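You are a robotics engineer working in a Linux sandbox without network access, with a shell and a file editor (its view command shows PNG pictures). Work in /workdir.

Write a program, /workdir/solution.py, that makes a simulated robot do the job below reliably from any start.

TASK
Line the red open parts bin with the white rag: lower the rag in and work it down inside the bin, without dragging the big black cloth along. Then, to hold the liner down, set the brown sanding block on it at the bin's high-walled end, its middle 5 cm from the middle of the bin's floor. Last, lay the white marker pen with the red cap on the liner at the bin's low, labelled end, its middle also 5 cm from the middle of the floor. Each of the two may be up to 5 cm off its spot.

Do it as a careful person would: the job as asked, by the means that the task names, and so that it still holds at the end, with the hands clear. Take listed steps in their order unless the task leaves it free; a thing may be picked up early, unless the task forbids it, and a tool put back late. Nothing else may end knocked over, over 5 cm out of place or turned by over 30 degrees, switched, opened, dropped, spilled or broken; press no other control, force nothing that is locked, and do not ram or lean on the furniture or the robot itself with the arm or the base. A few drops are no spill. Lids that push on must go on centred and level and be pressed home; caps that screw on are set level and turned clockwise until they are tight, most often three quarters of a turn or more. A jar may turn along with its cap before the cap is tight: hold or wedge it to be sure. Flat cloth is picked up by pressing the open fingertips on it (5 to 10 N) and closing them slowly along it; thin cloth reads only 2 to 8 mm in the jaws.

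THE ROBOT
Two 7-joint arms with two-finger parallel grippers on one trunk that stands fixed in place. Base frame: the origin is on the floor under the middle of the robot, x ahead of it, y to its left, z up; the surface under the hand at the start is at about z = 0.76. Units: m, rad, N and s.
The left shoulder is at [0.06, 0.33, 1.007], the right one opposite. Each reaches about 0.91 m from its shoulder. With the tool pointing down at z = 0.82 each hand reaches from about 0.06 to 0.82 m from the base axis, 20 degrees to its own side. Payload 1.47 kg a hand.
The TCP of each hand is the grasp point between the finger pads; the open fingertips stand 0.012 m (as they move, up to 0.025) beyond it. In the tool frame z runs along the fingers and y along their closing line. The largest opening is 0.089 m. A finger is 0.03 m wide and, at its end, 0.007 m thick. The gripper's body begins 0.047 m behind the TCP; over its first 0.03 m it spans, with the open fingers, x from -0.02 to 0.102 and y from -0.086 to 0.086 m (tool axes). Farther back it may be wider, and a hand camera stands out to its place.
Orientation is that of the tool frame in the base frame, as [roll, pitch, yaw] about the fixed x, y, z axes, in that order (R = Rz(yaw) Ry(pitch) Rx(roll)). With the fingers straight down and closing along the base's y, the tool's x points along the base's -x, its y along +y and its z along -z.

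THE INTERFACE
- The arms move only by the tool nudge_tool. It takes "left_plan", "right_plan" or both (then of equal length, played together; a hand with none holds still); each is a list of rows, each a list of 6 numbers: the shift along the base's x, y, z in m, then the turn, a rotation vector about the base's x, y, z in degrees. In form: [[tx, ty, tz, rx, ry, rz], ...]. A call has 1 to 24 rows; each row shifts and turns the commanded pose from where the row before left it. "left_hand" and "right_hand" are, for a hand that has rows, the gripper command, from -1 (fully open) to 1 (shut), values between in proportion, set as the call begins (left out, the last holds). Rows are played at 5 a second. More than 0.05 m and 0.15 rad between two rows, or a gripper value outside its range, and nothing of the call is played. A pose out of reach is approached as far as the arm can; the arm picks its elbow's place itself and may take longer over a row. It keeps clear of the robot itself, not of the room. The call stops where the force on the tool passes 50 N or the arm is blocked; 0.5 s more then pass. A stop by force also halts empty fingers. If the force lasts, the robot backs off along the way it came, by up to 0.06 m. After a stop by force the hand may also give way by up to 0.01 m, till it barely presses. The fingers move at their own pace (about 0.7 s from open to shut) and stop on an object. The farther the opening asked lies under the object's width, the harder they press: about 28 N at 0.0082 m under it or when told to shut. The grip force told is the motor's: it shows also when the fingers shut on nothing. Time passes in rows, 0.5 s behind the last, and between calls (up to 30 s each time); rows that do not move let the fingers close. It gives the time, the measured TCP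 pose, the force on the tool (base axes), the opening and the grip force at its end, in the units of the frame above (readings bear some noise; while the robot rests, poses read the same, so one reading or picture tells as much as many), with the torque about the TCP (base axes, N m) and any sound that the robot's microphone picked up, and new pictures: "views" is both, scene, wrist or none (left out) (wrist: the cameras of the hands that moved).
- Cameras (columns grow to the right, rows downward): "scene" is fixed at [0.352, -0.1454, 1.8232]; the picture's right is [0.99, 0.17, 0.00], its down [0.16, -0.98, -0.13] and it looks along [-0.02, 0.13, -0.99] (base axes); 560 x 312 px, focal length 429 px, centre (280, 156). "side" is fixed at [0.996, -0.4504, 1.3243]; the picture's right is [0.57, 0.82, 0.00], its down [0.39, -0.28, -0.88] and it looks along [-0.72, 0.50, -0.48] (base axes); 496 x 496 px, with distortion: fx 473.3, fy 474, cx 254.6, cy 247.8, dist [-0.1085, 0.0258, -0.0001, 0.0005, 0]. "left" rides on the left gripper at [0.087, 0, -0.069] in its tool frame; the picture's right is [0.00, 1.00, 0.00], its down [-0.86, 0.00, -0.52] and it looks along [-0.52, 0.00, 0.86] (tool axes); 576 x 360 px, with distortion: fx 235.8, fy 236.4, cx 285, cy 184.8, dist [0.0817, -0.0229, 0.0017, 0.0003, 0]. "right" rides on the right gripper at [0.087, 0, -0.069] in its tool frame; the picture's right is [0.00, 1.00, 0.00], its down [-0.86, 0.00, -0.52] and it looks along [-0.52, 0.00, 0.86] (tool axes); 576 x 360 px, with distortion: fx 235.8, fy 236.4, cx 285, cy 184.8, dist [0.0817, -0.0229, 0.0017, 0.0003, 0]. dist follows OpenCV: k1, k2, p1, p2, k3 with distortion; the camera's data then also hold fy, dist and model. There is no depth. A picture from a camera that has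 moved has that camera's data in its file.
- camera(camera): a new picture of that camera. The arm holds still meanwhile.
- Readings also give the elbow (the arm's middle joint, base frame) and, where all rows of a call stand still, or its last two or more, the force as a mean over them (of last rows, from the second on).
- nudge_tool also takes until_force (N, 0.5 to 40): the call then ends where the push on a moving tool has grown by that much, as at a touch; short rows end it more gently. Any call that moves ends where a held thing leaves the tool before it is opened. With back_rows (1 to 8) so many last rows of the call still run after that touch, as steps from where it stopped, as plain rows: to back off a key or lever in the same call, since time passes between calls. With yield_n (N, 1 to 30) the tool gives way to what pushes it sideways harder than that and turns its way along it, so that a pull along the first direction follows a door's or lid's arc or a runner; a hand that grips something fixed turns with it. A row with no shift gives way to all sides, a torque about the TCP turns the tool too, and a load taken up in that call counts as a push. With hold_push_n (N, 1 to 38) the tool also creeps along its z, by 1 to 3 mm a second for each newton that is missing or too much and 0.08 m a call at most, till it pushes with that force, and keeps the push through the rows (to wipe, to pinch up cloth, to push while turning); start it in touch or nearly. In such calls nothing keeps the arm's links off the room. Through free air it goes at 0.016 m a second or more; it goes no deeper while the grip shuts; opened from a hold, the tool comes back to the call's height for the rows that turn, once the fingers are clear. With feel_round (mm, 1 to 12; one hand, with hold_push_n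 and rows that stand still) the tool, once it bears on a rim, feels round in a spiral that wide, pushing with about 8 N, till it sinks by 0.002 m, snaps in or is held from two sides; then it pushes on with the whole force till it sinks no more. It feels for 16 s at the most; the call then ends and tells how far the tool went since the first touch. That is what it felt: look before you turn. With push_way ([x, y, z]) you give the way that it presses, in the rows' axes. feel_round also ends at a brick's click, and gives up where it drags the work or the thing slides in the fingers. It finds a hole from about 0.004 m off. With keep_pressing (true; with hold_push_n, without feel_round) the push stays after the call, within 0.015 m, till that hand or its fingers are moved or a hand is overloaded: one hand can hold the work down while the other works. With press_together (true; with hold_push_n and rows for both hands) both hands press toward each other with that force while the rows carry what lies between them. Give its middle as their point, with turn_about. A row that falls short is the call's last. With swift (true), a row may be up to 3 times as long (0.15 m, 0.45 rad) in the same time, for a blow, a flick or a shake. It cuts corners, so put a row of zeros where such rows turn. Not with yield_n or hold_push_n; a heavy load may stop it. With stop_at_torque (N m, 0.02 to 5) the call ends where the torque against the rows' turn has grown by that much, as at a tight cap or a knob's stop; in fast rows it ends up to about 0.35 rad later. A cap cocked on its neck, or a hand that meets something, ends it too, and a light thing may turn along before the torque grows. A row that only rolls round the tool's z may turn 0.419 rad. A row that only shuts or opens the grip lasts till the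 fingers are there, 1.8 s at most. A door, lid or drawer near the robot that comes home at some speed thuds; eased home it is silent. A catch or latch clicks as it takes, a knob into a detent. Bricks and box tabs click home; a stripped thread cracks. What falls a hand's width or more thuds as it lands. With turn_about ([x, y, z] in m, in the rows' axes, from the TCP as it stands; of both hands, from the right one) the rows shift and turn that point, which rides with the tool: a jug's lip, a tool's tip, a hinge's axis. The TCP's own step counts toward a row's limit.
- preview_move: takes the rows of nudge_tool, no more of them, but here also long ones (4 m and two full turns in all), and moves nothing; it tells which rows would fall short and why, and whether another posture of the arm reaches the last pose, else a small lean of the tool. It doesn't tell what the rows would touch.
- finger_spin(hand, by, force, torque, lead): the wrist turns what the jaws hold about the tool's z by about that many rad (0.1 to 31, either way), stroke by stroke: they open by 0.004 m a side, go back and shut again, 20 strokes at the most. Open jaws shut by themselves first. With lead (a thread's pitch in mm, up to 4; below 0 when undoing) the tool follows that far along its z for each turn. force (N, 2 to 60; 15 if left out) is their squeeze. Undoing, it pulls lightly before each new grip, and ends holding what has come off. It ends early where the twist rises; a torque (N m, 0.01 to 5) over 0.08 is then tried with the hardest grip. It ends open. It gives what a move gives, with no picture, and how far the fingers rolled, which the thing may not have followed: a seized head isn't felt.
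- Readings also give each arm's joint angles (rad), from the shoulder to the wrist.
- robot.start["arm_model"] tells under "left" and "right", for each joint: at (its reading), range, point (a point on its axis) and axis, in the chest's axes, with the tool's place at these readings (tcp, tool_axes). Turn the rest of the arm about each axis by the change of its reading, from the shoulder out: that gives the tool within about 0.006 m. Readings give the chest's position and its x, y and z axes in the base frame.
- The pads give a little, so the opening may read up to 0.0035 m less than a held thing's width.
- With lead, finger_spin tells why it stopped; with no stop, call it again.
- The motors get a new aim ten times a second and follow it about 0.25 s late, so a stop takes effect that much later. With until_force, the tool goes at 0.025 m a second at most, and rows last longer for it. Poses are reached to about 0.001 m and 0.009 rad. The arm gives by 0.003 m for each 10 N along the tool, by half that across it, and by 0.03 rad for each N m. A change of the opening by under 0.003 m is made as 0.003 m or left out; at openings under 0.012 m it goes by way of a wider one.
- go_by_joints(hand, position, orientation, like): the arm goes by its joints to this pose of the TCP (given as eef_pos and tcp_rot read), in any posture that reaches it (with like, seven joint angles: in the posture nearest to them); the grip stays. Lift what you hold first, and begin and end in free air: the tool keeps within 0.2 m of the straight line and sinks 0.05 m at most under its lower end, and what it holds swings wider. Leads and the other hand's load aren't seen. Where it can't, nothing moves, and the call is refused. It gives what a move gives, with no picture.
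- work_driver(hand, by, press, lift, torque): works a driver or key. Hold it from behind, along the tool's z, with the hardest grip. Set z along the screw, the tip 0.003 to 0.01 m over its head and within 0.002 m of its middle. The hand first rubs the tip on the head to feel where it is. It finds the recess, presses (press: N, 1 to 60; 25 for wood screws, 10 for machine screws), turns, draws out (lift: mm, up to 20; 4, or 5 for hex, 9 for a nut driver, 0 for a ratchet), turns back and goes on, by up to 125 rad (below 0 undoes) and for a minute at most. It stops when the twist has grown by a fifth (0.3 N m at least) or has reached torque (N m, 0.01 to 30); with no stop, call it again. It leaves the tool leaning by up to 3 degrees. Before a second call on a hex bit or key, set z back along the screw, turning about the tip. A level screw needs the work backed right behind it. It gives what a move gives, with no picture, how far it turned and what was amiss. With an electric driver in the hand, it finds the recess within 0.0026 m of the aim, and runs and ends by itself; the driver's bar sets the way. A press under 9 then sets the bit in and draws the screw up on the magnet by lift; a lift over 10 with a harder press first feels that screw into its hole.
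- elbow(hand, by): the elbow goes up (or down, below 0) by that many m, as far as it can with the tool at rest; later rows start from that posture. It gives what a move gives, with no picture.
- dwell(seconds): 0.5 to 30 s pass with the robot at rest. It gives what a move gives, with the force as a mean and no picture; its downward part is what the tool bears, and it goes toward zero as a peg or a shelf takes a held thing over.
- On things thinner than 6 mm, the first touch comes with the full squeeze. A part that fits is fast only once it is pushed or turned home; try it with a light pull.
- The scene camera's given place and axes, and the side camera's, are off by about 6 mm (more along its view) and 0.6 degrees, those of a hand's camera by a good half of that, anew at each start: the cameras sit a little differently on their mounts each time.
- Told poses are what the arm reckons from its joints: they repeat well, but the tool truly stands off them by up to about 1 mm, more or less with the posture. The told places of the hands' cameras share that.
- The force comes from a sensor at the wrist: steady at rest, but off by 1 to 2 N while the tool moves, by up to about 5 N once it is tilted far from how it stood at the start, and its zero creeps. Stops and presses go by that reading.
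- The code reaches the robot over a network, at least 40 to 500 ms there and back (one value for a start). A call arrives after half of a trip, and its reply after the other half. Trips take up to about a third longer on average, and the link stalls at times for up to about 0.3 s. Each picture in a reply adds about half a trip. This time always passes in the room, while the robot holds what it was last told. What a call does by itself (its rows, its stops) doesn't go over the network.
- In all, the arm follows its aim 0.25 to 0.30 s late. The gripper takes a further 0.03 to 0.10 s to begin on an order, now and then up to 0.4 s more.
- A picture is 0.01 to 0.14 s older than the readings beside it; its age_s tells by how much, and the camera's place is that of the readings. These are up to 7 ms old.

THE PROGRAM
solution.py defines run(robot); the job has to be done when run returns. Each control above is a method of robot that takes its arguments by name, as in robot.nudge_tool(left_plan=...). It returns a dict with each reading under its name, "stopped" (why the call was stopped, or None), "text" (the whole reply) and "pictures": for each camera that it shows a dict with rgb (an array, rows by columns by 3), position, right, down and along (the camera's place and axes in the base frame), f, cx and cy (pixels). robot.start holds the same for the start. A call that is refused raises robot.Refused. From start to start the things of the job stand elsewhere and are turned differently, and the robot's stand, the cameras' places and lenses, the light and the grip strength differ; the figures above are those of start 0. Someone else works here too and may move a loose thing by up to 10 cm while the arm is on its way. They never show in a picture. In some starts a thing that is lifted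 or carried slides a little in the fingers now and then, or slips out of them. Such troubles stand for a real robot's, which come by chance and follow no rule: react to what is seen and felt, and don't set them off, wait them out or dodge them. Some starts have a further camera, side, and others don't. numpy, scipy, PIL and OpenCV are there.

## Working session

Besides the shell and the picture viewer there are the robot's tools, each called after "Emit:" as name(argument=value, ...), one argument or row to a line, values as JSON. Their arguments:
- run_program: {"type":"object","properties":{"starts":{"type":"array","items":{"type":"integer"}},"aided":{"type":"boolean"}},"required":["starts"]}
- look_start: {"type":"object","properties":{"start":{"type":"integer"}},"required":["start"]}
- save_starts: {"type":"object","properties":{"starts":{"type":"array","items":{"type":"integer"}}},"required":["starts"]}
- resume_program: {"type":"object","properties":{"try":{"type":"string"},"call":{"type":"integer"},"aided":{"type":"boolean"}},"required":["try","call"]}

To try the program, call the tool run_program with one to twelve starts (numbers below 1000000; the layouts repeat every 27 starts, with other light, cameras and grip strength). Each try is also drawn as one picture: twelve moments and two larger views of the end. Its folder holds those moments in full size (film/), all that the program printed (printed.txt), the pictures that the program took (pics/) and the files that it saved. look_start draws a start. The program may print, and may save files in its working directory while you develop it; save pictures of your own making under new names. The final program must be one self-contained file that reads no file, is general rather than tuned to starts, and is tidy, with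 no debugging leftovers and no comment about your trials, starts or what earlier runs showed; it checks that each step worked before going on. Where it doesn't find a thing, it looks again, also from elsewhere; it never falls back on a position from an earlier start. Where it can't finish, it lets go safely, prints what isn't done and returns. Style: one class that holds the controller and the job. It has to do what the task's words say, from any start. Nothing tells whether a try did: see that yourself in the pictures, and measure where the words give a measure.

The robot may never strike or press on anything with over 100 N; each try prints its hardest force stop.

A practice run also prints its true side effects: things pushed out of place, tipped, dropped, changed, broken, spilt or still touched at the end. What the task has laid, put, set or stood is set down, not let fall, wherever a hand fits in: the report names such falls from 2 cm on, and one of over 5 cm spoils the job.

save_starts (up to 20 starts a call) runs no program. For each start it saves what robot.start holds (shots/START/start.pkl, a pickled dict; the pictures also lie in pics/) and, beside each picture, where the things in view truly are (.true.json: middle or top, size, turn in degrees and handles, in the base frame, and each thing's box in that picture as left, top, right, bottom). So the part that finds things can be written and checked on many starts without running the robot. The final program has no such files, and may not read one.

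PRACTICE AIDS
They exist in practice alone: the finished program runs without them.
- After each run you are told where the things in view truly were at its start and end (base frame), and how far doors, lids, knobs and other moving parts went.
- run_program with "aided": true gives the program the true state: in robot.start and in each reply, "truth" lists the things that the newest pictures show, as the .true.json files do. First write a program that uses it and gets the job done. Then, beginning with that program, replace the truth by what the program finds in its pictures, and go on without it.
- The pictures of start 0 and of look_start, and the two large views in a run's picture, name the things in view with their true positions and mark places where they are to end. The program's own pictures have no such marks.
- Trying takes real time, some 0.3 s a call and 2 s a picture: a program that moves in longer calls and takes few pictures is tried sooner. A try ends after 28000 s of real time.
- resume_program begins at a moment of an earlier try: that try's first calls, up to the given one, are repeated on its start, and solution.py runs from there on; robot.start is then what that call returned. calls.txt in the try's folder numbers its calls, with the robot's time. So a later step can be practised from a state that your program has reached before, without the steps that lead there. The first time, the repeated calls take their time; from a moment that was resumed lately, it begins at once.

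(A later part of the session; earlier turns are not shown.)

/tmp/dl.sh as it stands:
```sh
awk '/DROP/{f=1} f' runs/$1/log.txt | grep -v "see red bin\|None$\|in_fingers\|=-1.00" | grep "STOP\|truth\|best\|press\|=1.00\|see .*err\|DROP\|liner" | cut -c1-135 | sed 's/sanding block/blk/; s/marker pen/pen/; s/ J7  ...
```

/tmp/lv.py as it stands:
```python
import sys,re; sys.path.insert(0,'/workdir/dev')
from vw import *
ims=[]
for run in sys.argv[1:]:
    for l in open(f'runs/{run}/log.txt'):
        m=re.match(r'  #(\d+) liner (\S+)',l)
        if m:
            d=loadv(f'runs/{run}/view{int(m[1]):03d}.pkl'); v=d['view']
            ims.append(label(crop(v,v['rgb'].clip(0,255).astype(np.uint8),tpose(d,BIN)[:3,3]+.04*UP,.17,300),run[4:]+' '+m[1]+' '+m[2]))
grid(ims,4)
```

View /workdir/dev/m.png

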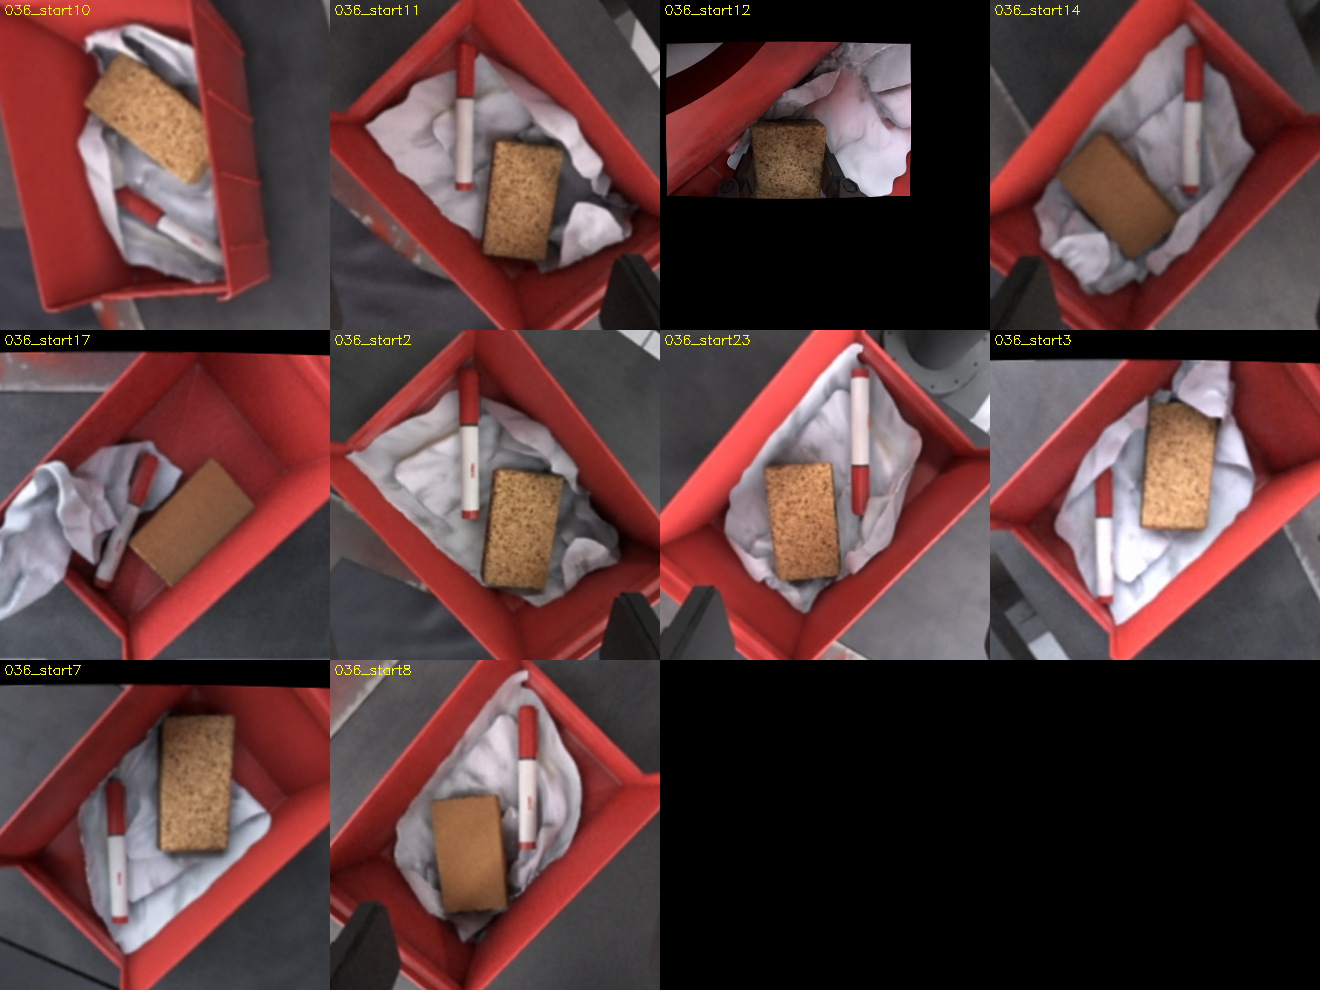

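```bash
cd /workdir; grep in_fingers runs/036_start12/log.txt | sed -n 3,6p | cut -c1-140; echo == 10; sh /tmp/dl.sh 036_start10 1,200p | grep -v "END\|EDGE" | cut -c1-120 | head -75; echo == 3;  sh /tmp/dl.sh 036_start3 1,12p | cut -c1-120; grep in_fingers runs/036_start3/log.txt | sed -n 3,5p | cut -c1-140; echo == 7; grep "liner\|press" runs/036_start7/log.txt | cut -c1-230
```

```text
  in_fingers err [ 0.7  0.5 -0.2] 1.1 tilt 0 -> err [ 0.2 -0.9 -0.2] 1.1 tilt 0
  in_fingers err [0.4 1.  5.2] -0.0 tilt 8 -> err [-6.2 -7.2  5.2] -0.0 tilt 8
  in_fingers err [-0.6  0.2 -3.9] -0.3 tilt 4 -> err [-18.2 -16.1  -4. ] -0.3 tilt 4
  in_fingers err [ 0.   0.5 -3.7] 0.2 tilt 3 -> err [-17.4 -15.3  -3.7] 0.2 tilt 3
== 10
  DROP blk
  truth blk [0.45, -0.144, 0.861] 127.0 -> [0.447, -0.151, 0.791] 133.0 11
  #64 see blk [ 0.448 -0.152  0.767] err [ 0.5 -1.  -9. ] 0.9 tilt 11 [1.   0.98 0.02] sc 4186
  press [ 0.448 -0.152  0.797] [0.006 0.019 0.   ] 0
  best 5 0.0027 [44. -0.  0.] tw 19
#66 t=177.9/1449 r n=19 until=3.00 [0.448, -0.151, 0.821] F [0.5, 0.2, 1.6] gap 0.03 STOP row 19 (right hand): force by 
  truth blk [0.447, -0.151, 0.791] 133.0 -> [0.447, -0.149, 0.781] 133.0 1
  truth blk [0.447, -0.149, 0.781] 133.0 -> [0.451, -0.132, 0.78] 133.0 1
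  #70 see blk [ 0.449 -0.134  0.767] err [-0.8 -1.7  0. ] 1.0 tilt 1 [1.   0.94 0.  ] sc 3734
  best 4 0.0206 [-47.  20.   0.] tw -72
  #72 see blk [ 0.449 -0.131  0.767] err [-1.3  0.6  0. ] -0.3 tilt 1 [1.   0.94 0.  ] sc 5086
#75 t=199.9/1555 r n=2 right=1.00 [0.459, -0.143, 0.795] F [0.2, 0.1, 0.5] gap 0.0619 
  truth blk [0.45, -0.133, 0.782] 132.0 -> [0.45, -0.133, 0.967] 132.0 1
  best 2 0.0880 [-147.   20.    0.] tw -136
  truth blk [0.45, -0.134, 0.967] 132.0 -> [0.487, -0.409, 0.967] 33.0 1
  truth blk [0.487, -0.409, 0.967] 33.0 -> [0.487, -0.409, 0.789] 33.0 1
#80 t=216.9/1627 r n=4 until=3.50 [0.476, -0.416, 0.789] F [0.0, -0.1, 0.0] gap 0.0619 STOP row 3 (right hand): force by
  truth blk [0.487, -0.409, 0.789] 33.0 -> [0.487, -0.409, 0.776] 33.0 1
  #84 liner 0.98 [0.001 0.002] 0  [[-0.014, 0.036, 0.029], [-0.017, 0.067, 0.066], [0.041, 0.1, 0.047], [0.054, -0.113, 
  press [ 0.462 -0.052  0.767] [0 0 0] 
  best 22 0.0145 [-86.  -0.   0.] tw -121
#86 t=234.9/1676 r n=24 until=3.00 [0.463, -0.052, 0.79] F [0.2, -0.1, 1.1] gap 0.0031 STOP row 24 (right hand): force b
  press [ 0.443 -0.15   0.767] [0 0 0] 
  best 8 0.0054 [-86.  20.  -0.] tw -111
#89 t=247.1/1730 r n=23 until=3.00 [0.444, -0.157, 0.793] F [0.4, 0.1, 1.4] gap 0.0031 STOP row 23 (right hand): force b
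  #92 liner 0.98 [0. 0.] 0  [[-0.012, 0.036, 0.028], [-0.017, 0.068, 0.071], [0.042, 0.1, 0.048], [0.052, -0.111, 0.045]
  #94 see blk [ 0.487 -0.409  0.76 ] err [ 0.4 -0.5  0. ] -0.1 tilt 0 [1.   0.98 0.01] sc 4007
  best 10 0.0292 [33. 20.  0.] tw 42
  #97 see blk [ 0.487 -0.409  0.76 ] err [-0.4 -0.   0. ] -0.1 tilt 0 [1.   0.98 0.  ] sc 5288
#100 t=273.8/1811 r n=2 right=1.00 [0.5, -0.401, 0.787] F [0.2, -0.2, 0.3] gap 0.0619 
  truth blk [0.487, -0.409, 0.775] 33.0 -> [0.486, -0.409, 0.968] 33.0 0
  best 184 0.0036 [-54.  20.   0.] tw -78
  truth blk [0.486, -0.409, 0.968] 33.0 -> [0.449, -0.145, 0.968] -54.0 0
  best 234 0.0044 [-54.  20.  -0.] tw -77
  truth blk [0.45, -0.143, 0.968] -54.0 -> [0.45, -0.144, 0.79] -54.0 0
#107 t=293.1/1913 r n=3 until=3.50 [0.46, -0.156, 0.794] F [0.3, 0.2, 1.5] gap 0.0619 STOP row 3 (right hand): force by 
  truth blk [0.45, -0.144, 0.79] -54.0 -> [0.451, -0.143, 0.781] -54.0 0
  #111 see blk [ 0.45  -0.142  0.767] err [ 0.4  0.8 -1. ] 1.5 tilt 2 [1.   0.95 0.  ] sc 3841
  #114 see pen [0.42  0.158 0.76 ] err [1.8 8.9 1. ] -1.1 tilt 36 [1.  0.7 0. ] sc 565
  #123 see pen [0.416 0.15  0.76 ] err [-2.   0.5  1. ] -0.1 tilt 36 [1.   0.8  0.01] sc 1044
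  best 10 0.0220 [-147.   20.    0.] tw -119
  #126 see pen [0.415 0.147 0.76 ] err [-2.6 -1.9  1. ] -0.8 tilt 36 [1.   0.78 0.  ] sc 1284
#129 t=352.4/2137 l n=2 left_=1.00 [0.407, 0.142, 0.792] F [-0.2, 0.9, -0.2] gap 0.0176 
  truth pen [0.418, 0.15, 0.768] -148.0 -> [0.418, 0.15, 0.957] -148.0 36
  best 84 0.0049 [-60.  20.   0.] tw -17
  truth pen [0.418, 0.15, 0.957] -148.0 -> [0.468, -0.048, 0.957] -60.0 36
  best 139 0.0076 [-54.  20.   0.] tw -11
  truth pen [0.468, -0.05, 0.956] -55.0 -> [0.468, -0.049, 0.854] -54.0 36
  DROP pen
  truth pen [0.468, -0.049, 0.854] -54.0 -> [0.463, -0.044, 0.778] -49.0 11
  #140 see pen [ 0.464 -0.044  0.767] err [ 1.5 -0.2 -2. ] -0.8 tilt 11 [1.   0.72 0.01] sc 1084
  best 1 0.0058 [-50.  20.   0.] tw -7
#145 t=387.7/2241 l n=2 left_=1.00 [0.474, -0.049, 0.798] F [-0.1, 1.1, -0.1] gap 0.0188 
  #150 see pen [ 0.466 -0.042  0.767] err [ 2.5  1.1 -1. ] -2.2 tilt 8 [1.   0.67 0.01] sc 988
  press [ 0.466 -0.042  0.785] [ 0.004 -0.004  0.   ] -15
  best 4 0.0051 [-136.   10.    0.] tw -93
#152 t=406.3/2322 l n=21 until=3.00 [0.457, -0.051, 0.809] F [-0.4, 0.8, 1.0] gap 0.0297 STOP row 21 (left hand): force 
  best 5 0.0136 [-53.  20.   0.] tw -11
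#161 t=428.6/2425 l n=2 left_=1.00 [0.479, -0.053, 0.799] F [-0.4, 1.2, -0.4] gap 0.0171 
  #166 see pen [ 0.472 -0.044  0.767] err [ 1.2 -0.4  1. ] -0.5 tilt 11 [1.   0.63 0.03] sc 946
  best 5 0.0146 [-53.  20.   0.] tw -11
#171 t=448.0/2519 l n=2 left_=1.00 [0.478, -0.053, 0.799] F [-0.6, 1.2, -0.1] gap 0.0168 
  #176 see pen [ 0.474 -0.043  0.767] err [ 2.8 -0.   1. ] -1.3 tilt 5 [1.   0.62 0.02] sc 934
  best 5 0.0135 [-53.  20.   0.] tw -11
#181 t=468.2/2650 l n=2 left_=1.00 [0.479, -0.051, 0.798] F [-0.8, 1.0, 0.3] gap 0.0176 
  #186 see pen [ 0.473 -0.042  0.767] err [ 2.4 -0.4  1. ] -2.0 tilt 5 [1.   0.63 0.05] sc 938
  best 5 0.0136 [-53.  20.   0.] tw -11
#191 t=487.2/2756 l n=2 left_=1.00 [0.48, -0.052, 0.797] F [-0.7, 0.8, -0.2] gap 0.0196 
  #196 see pen [ 0.475 -0.042  0.767] err [2.8 0.2 1. ] -2.7 tilt 2 [1.   0.6  0.01] sc 895
  best 4 0.0123 [-53.  20.   0.] tw -11
#201 t=506.8/2862 l n=2 left_=1.00 [0.481, -0.051, 0.798] F [-1.1, 1.2, 1.3] gap 0.0188 
  best 5 0.0144 [-49.  20.   0.] tw -7
#211 t=526.1/2979 l n=2 left_=1.00 [0.481, -0.051, 0.798] F [-1.0, 0.9, 0.3] gap 0.0171 
  best 5 0.0146 [-49.  20.   0.] tw -7
  #218 see pen [ 0.505 -0.143  0.767] err [  34.5 -101.     1. ] -39.8 tilt 8 [1.   0.68 0.24] sc 1546
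== 3
  DROP blk
  truth blk [0.436, -0.045, 0.961] -121.0 -> [0.436, -0.046, 0.784] -125.0 4
  #63 see blk [ 0.436 -0.046  0.767] err [ 0.4 -0.1 -2. ] 1.4 tilt 4 [1.   0.89 0.  ] sc 3340
  best 3 0.0212 [56. 20.  0.] tw 19
  #65 see blk [ 0.437 -0.048  0.767] err [ 0.7 -2.4 -2. ] 0.2 tilt 4 [1.   0.87 0.  ] sc 4281
  #65 see blk END [ 0.446 -0.028  0.767] err [10.1 18.3 38. ] 0.4 tilt 4 [1.   0.99 0.24] sc 3822
#68 t=165.7/1434 r n=2 right=1.00 [0.445, -0.036, 0.795] F [-0.2, 0.0, 0.1] gap 0.062 STOP row 2 (right hand): the held 
  #73 see blk [ 0.435 -0.051  0.767] err [-2.8 -3.6 -2. ] -1.1 tilt 3 [1.   0.74 0.01] sc 1950
  #73 see blk EDGE [ 0.435 -0.049  0.767] err [-3.4 -2.1 14. ] 19.0 tilt 3 [1.  0.8 0.3] sc 1479
  #73 see blk END [ 0.43  -0.052  0.767] err [-8.  -5.4 38. ] 6.4 tilt 3 [1.   0.99 0.34] sc 1972
  best 4 0.0173 [55. 20.  0.] tw 18
  #75 see blk [ 0.437 -0.049  0.767] err [-1.2 -1.7 -2. ] -1.2 tilt 3 [1.   0.72 0.  ] sc 2536
  in_fingers err [-1.3 -2.6 -0.2] -0.7 tilt 1 -> err [-25.  -36.7  -0.4] -0.7 tilt 1
  in_fingers err [-0.2 -2.6 -3.2] -0.0 tilt 1 -> err [-30.  -45.1  -3.6] -0.0 tilt 1
  in_fingers err [-0.9 -1.7 -1.6] 0.4 tilt 1 -> err [-26.5 -38.8  -1.7] 0.4 tilt 1
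== 7
  press [ 0.649 -0.038  0.764] [-0.002 -0.047  0.   ] 
  #38 liner 0.85 [-0.006 -0.   ] 0  [[0.003, 0.031, 0.032], [0.003, -0.006, 0.077], [0.052, 0.074, 0.068], [0.056, -0.106, 0.05], [-0.07, 0.032, 0.008]] 0.838
  press [0.294 0.036 0.767] [0 0 0] 
  press [0.388 0.002 0.767] [0 0 0] 
  #46 liner 0.82 [-0.008 -0.001] 0  [[0.007, 0.027, 0.02], [0.009, -0.03, 0.022], [0.05, 0.05, 0.046], [0.062, -0.105, 0.047], [-0.067, 0.035, 0.009]] 0.813
```

```bash
cd /workdir; python /tmp/lv.py 036_start7 036_start23 036_start8 036_start11; for r in runs/036_*; do echo $r $(grep "liner" $r/log.txt | awk '{print $3}' | tr '\n' ' '); done
```

```text
runs/036_start10 0.97 0.97 0.98 0.98
runs/036_start11 0.91 0.93
runs/036_start12 0.96 0.96
runs/036_start14 0.95 0.95
runs/036_start17 0.93 0.95 0.95
runs/036_start2 0.91 0.96 0.95
runs/036_start23 0.93 0.96 0.96
runs/036_start3 0.96 0.96
runs/036_start7 0.85 0.82
runs/036_start8 0.86 0.94 0.94 0.94
```

View /workdir/dev/m.png

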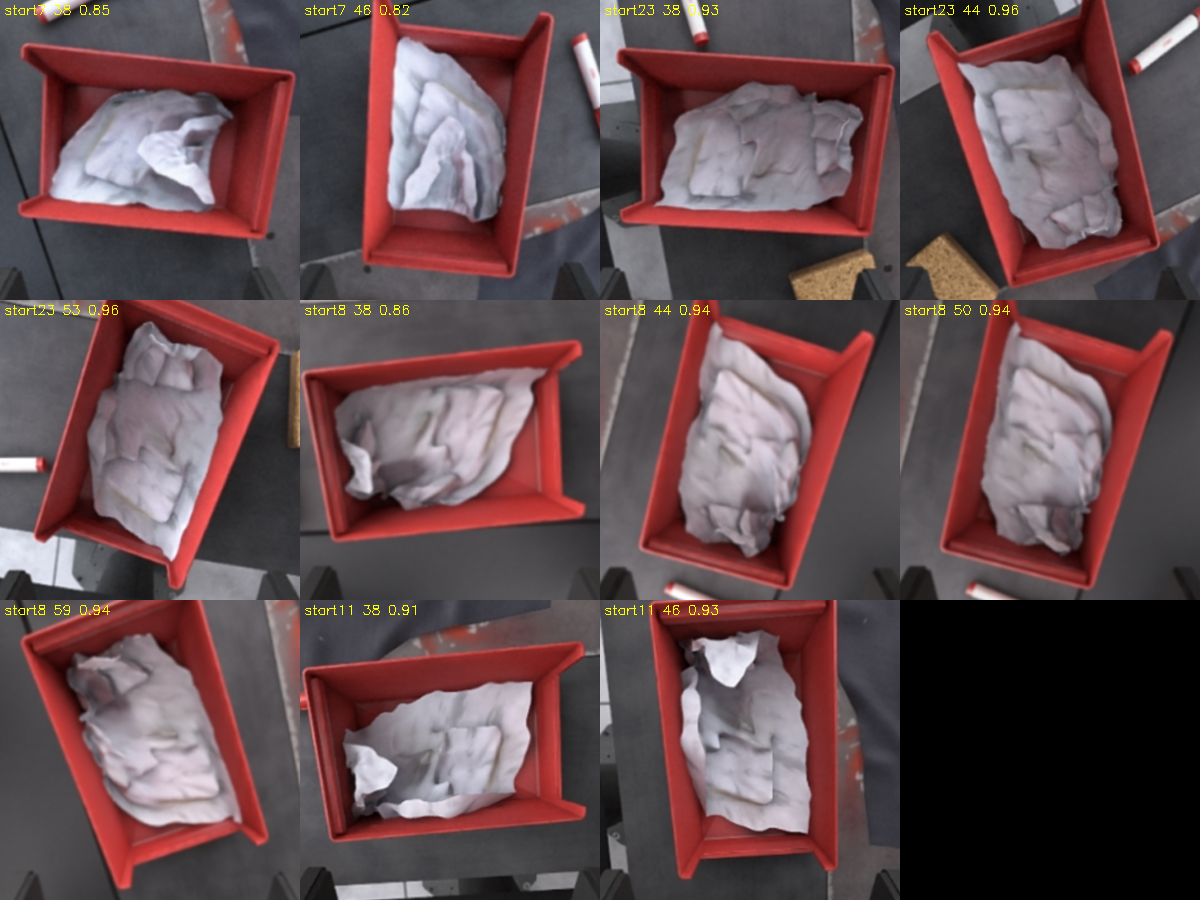

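```bash
cd /workdir; ls runs/036_start10 | grep -v "^view" | head -20; grep -l "let fall\|dropped" -r runs/*/*.txt runs/*/*.json 2>/dev/null | head -30; for r in runs/018* runs/019* runs/020* runs/021* runs/025* runs/022*; do n=$(grep -c "left the tool" $r/log.txt 2>/dev/null); [ "${n:-0}" != 0 ] && echo $r $n; done; echo; grep -n "left the tool" runs/018*/log.txt runs/019*/log.txt runs/020*/log.txt runs/021*/log.txt runs/025*/log.txt 2>/dev/null | grep "until\|gap 0.0 " | awk '{print $1,$3,$4,$5,$6,$7,$8,$9}' | grep until | cut -c1-140 | head -20
```

```text
calls.txt
film
film.png
log.txt
pics
printed.txt
solution.py
runs/018_start1 3
runs/019_start1 12
runs/019_start2 2
runs/019_start8 8
runs/020_start11 1
runs/025_start103 2

runs/019_start1/log.txt:118:#87 r n=18 until=3.50 [0.486, -0.329, 0.832] F
```

```bash
cd /workdir; grep -n -B6 -A6 "left the tool" runs/020_start11/log.txt | cut -c1-170 | head -40; cat runs/020_start11/solution.py | head -30; wc -l runs/020_start11/calls.txt; echo; cat runs/026_start3/solution.py | head -40; cat runs/027_start3/solution.py | head -40
```

```text
23-#19 t=40.6/66 r n=22 until=4.00 [0.563, -0.231, 0.788] F [-0.4, -0.1, -0.1] gap 0.086 J7 -0.7 
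24-#20 t=42.1/68 r n=2 right=1.00 [0.563, -0.23, 0.787] F [-0.5, 0.0, 0.2] gap 0.0619 J7 -0.7 
25-  in_fingers err [ 1.1 -1.   0.2] 0.0 tilt 0 -> err [-0.3 -1.5  0.2] 0.0 tilt 0
26-#22 t=44.9/73 r n=10 [0.564, -0.231, 0.95] F [-0.2, -0.4, -0.3] gap 0.0619 J7 -0.2 
27-  truth sanding block [0.548, -0.235, 0.775] 21.0 -> [0.554, -0.233, 0.905] 22.0 34
28-  best 152 0.0046 [45. 20.  0.] tw -8
29:#23 t=48.2/81 r n=11 [0.412, 0.092, 0.95] F [-0.3, 0.1, 0.4] gap 0.0209 J7 0.1 STOP row 11 (right hand): the held thing left the tool; the commanded pose
30-  truth sanding block [0.554, -0.233, 0.904] 22.0 -> [0.373, 0.148, 0.802] 91.0 89
31-#24 t=51.6/85 r n=10 until=3.50 [0.413, 0.091, 0.879] F [-0.1, -0.2, 0.1] gap 0.0 J7 0.1 
32-  truth sanding block [0.373, 0.148, 0.802] 91.0 -> [0.372, 0.142, 0.795] 88.0 90
33-#25 t=52.9/87 r n=2 right=0.73 [0.412, 0.091, 0.879] F [-0.3, -0.4, 0.2] gap 0.0119 J7 0.1 
34-#26 t=54.5/90 r n=5 [0.413, 0.092, 0.95] F [-0.6, -0.1, 0.2] gap 0.0119 J7 0.1 
35-#27 t=56.1/92 r n=4 right=-1.00 [0.356, 0.034, 1.015] F [-0.4, -0.4, -0.2] gap 0.0889 J7 0.1 
import sys; sys.path.insert(0,'/workdir/dev')
from harness import *
def run(robot):
    d=Dev(robot); y=d.robot.T['red parts bin']['centre'][1]
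    case={-0.058:'table',-0.1:'bin',0.092:'binfar',-0.002:'leave'}[round(y,3)]; print(case)
    d.prepare(); th=BLOCK
    h=None
    while h is None: h=d.pick(th)
    if case!='table':
        _,tool,pose=d.plan_setting(th,h,.01)
        if case=='binfar': tool=frame(-0.055*d.bin[:3,1])@tool
        d.travel(d.above(tool)); d.creep(at_height(tool,.88),3.5)
    d.poses[th['name']]=at_height(d.tool@h,TABLE); d.release(.012)
    if case!='leave': d.put_in(th)
    d.park()
818 runs/020_start11/calls.txt

import sys; sys.path.insert(0,'/workdir/dev')
from harness import *
def run(robot):
    d=Dev(robot); rng=np.random.default_rng(int(1e4*d.robot.T['red parts bin']['centre'][0]))
    d.prepare()
    for th,near in ((BLOCK,(.04,.055)),(PEN,(.02,.04))):
        h=d.grab(th); p=carried(np.linalg.inv(d.bin),d.tool[:3,3]); gap=rng.uniform(*near); skew=rng.uniform(-15,15)
        if abs(p[0])/.075>abs(p[1])/.1175: G=frame((np.sign(p[0])*(.075+gap),rng.uniform(-.05,.05),.065),90+skew)
        else: G=frame((0,np.sign(p[1])*(.1175+gap),.065),skew)
        d.drop(th,h,d.bin@G)
        try:
            if th is BLOCK: d.put_in(th)
            else: d.grab(th)
        except RuntimeError as e: print(e)
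    d.park()
import sys; sys.path.insert(0,'/workdir/dev')
from harness import *
def run(robot):
    d=Dev(robot); rng=np.random.default_rng(int(1e4*d.robot.T['red parts bin']['centre'][0]))
    d.prepare()
    # stand the block on edge: drop it from a hand rolled by 70 degrees
    h=d.grab(BLOCK); T=d.taken_at; p=(T@h)[:3,3]
    hd=hand_angles(T)[0]
    for r in (65,-65):
        G=hand_pose(p+(0,0,.095),hd,0,r)
        if d.reaches(G) and clearance(carried(G,hand_points(.07)),d.obstacles(p,BLOCK))>.01:
            d.travel(d.above(G)); d.creep(G,3.5); log('  DROP edge'); d.release(.02); break
    else: d.descend(T,3.5,.01); d.release(.012); print('no roll')
    try: d.grab(BLOCK); d.descend(d.taken_at,3.5,.01); d.release(.012)
    except RuntimeError as e: print(e)
    for th,near in ((PEN,(.02,.04)),):
        h=d.grab(th); p=carried(np.linalg.inv(d.bin),d.tool[:3,3]); gap=rng.uniform(*near); skew=rng.uniform(-15,15)
        if abs(p[0])/.075>abs(p[1])/.1175: G=frame((np.sign(p[0])*(.075+gap),rng.uniform(-.05,.05),.075),90+skew)
        else: G=frame((0,np.sign(p[1])*(.1175+gap),.075),skew)
        d.drop(th,h,d.bin@G)
        try: d.grab(th)
        except RuntimeError as e: print(e)
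    d.park()
```

```bash
cd /workdir; ls; wc -l dev/prog.py solution.py
```

```text
dev
pics
runs
shots
solution.py
start0
  1222 dev/prog.py
  1222 solution.py
  2444 total
```

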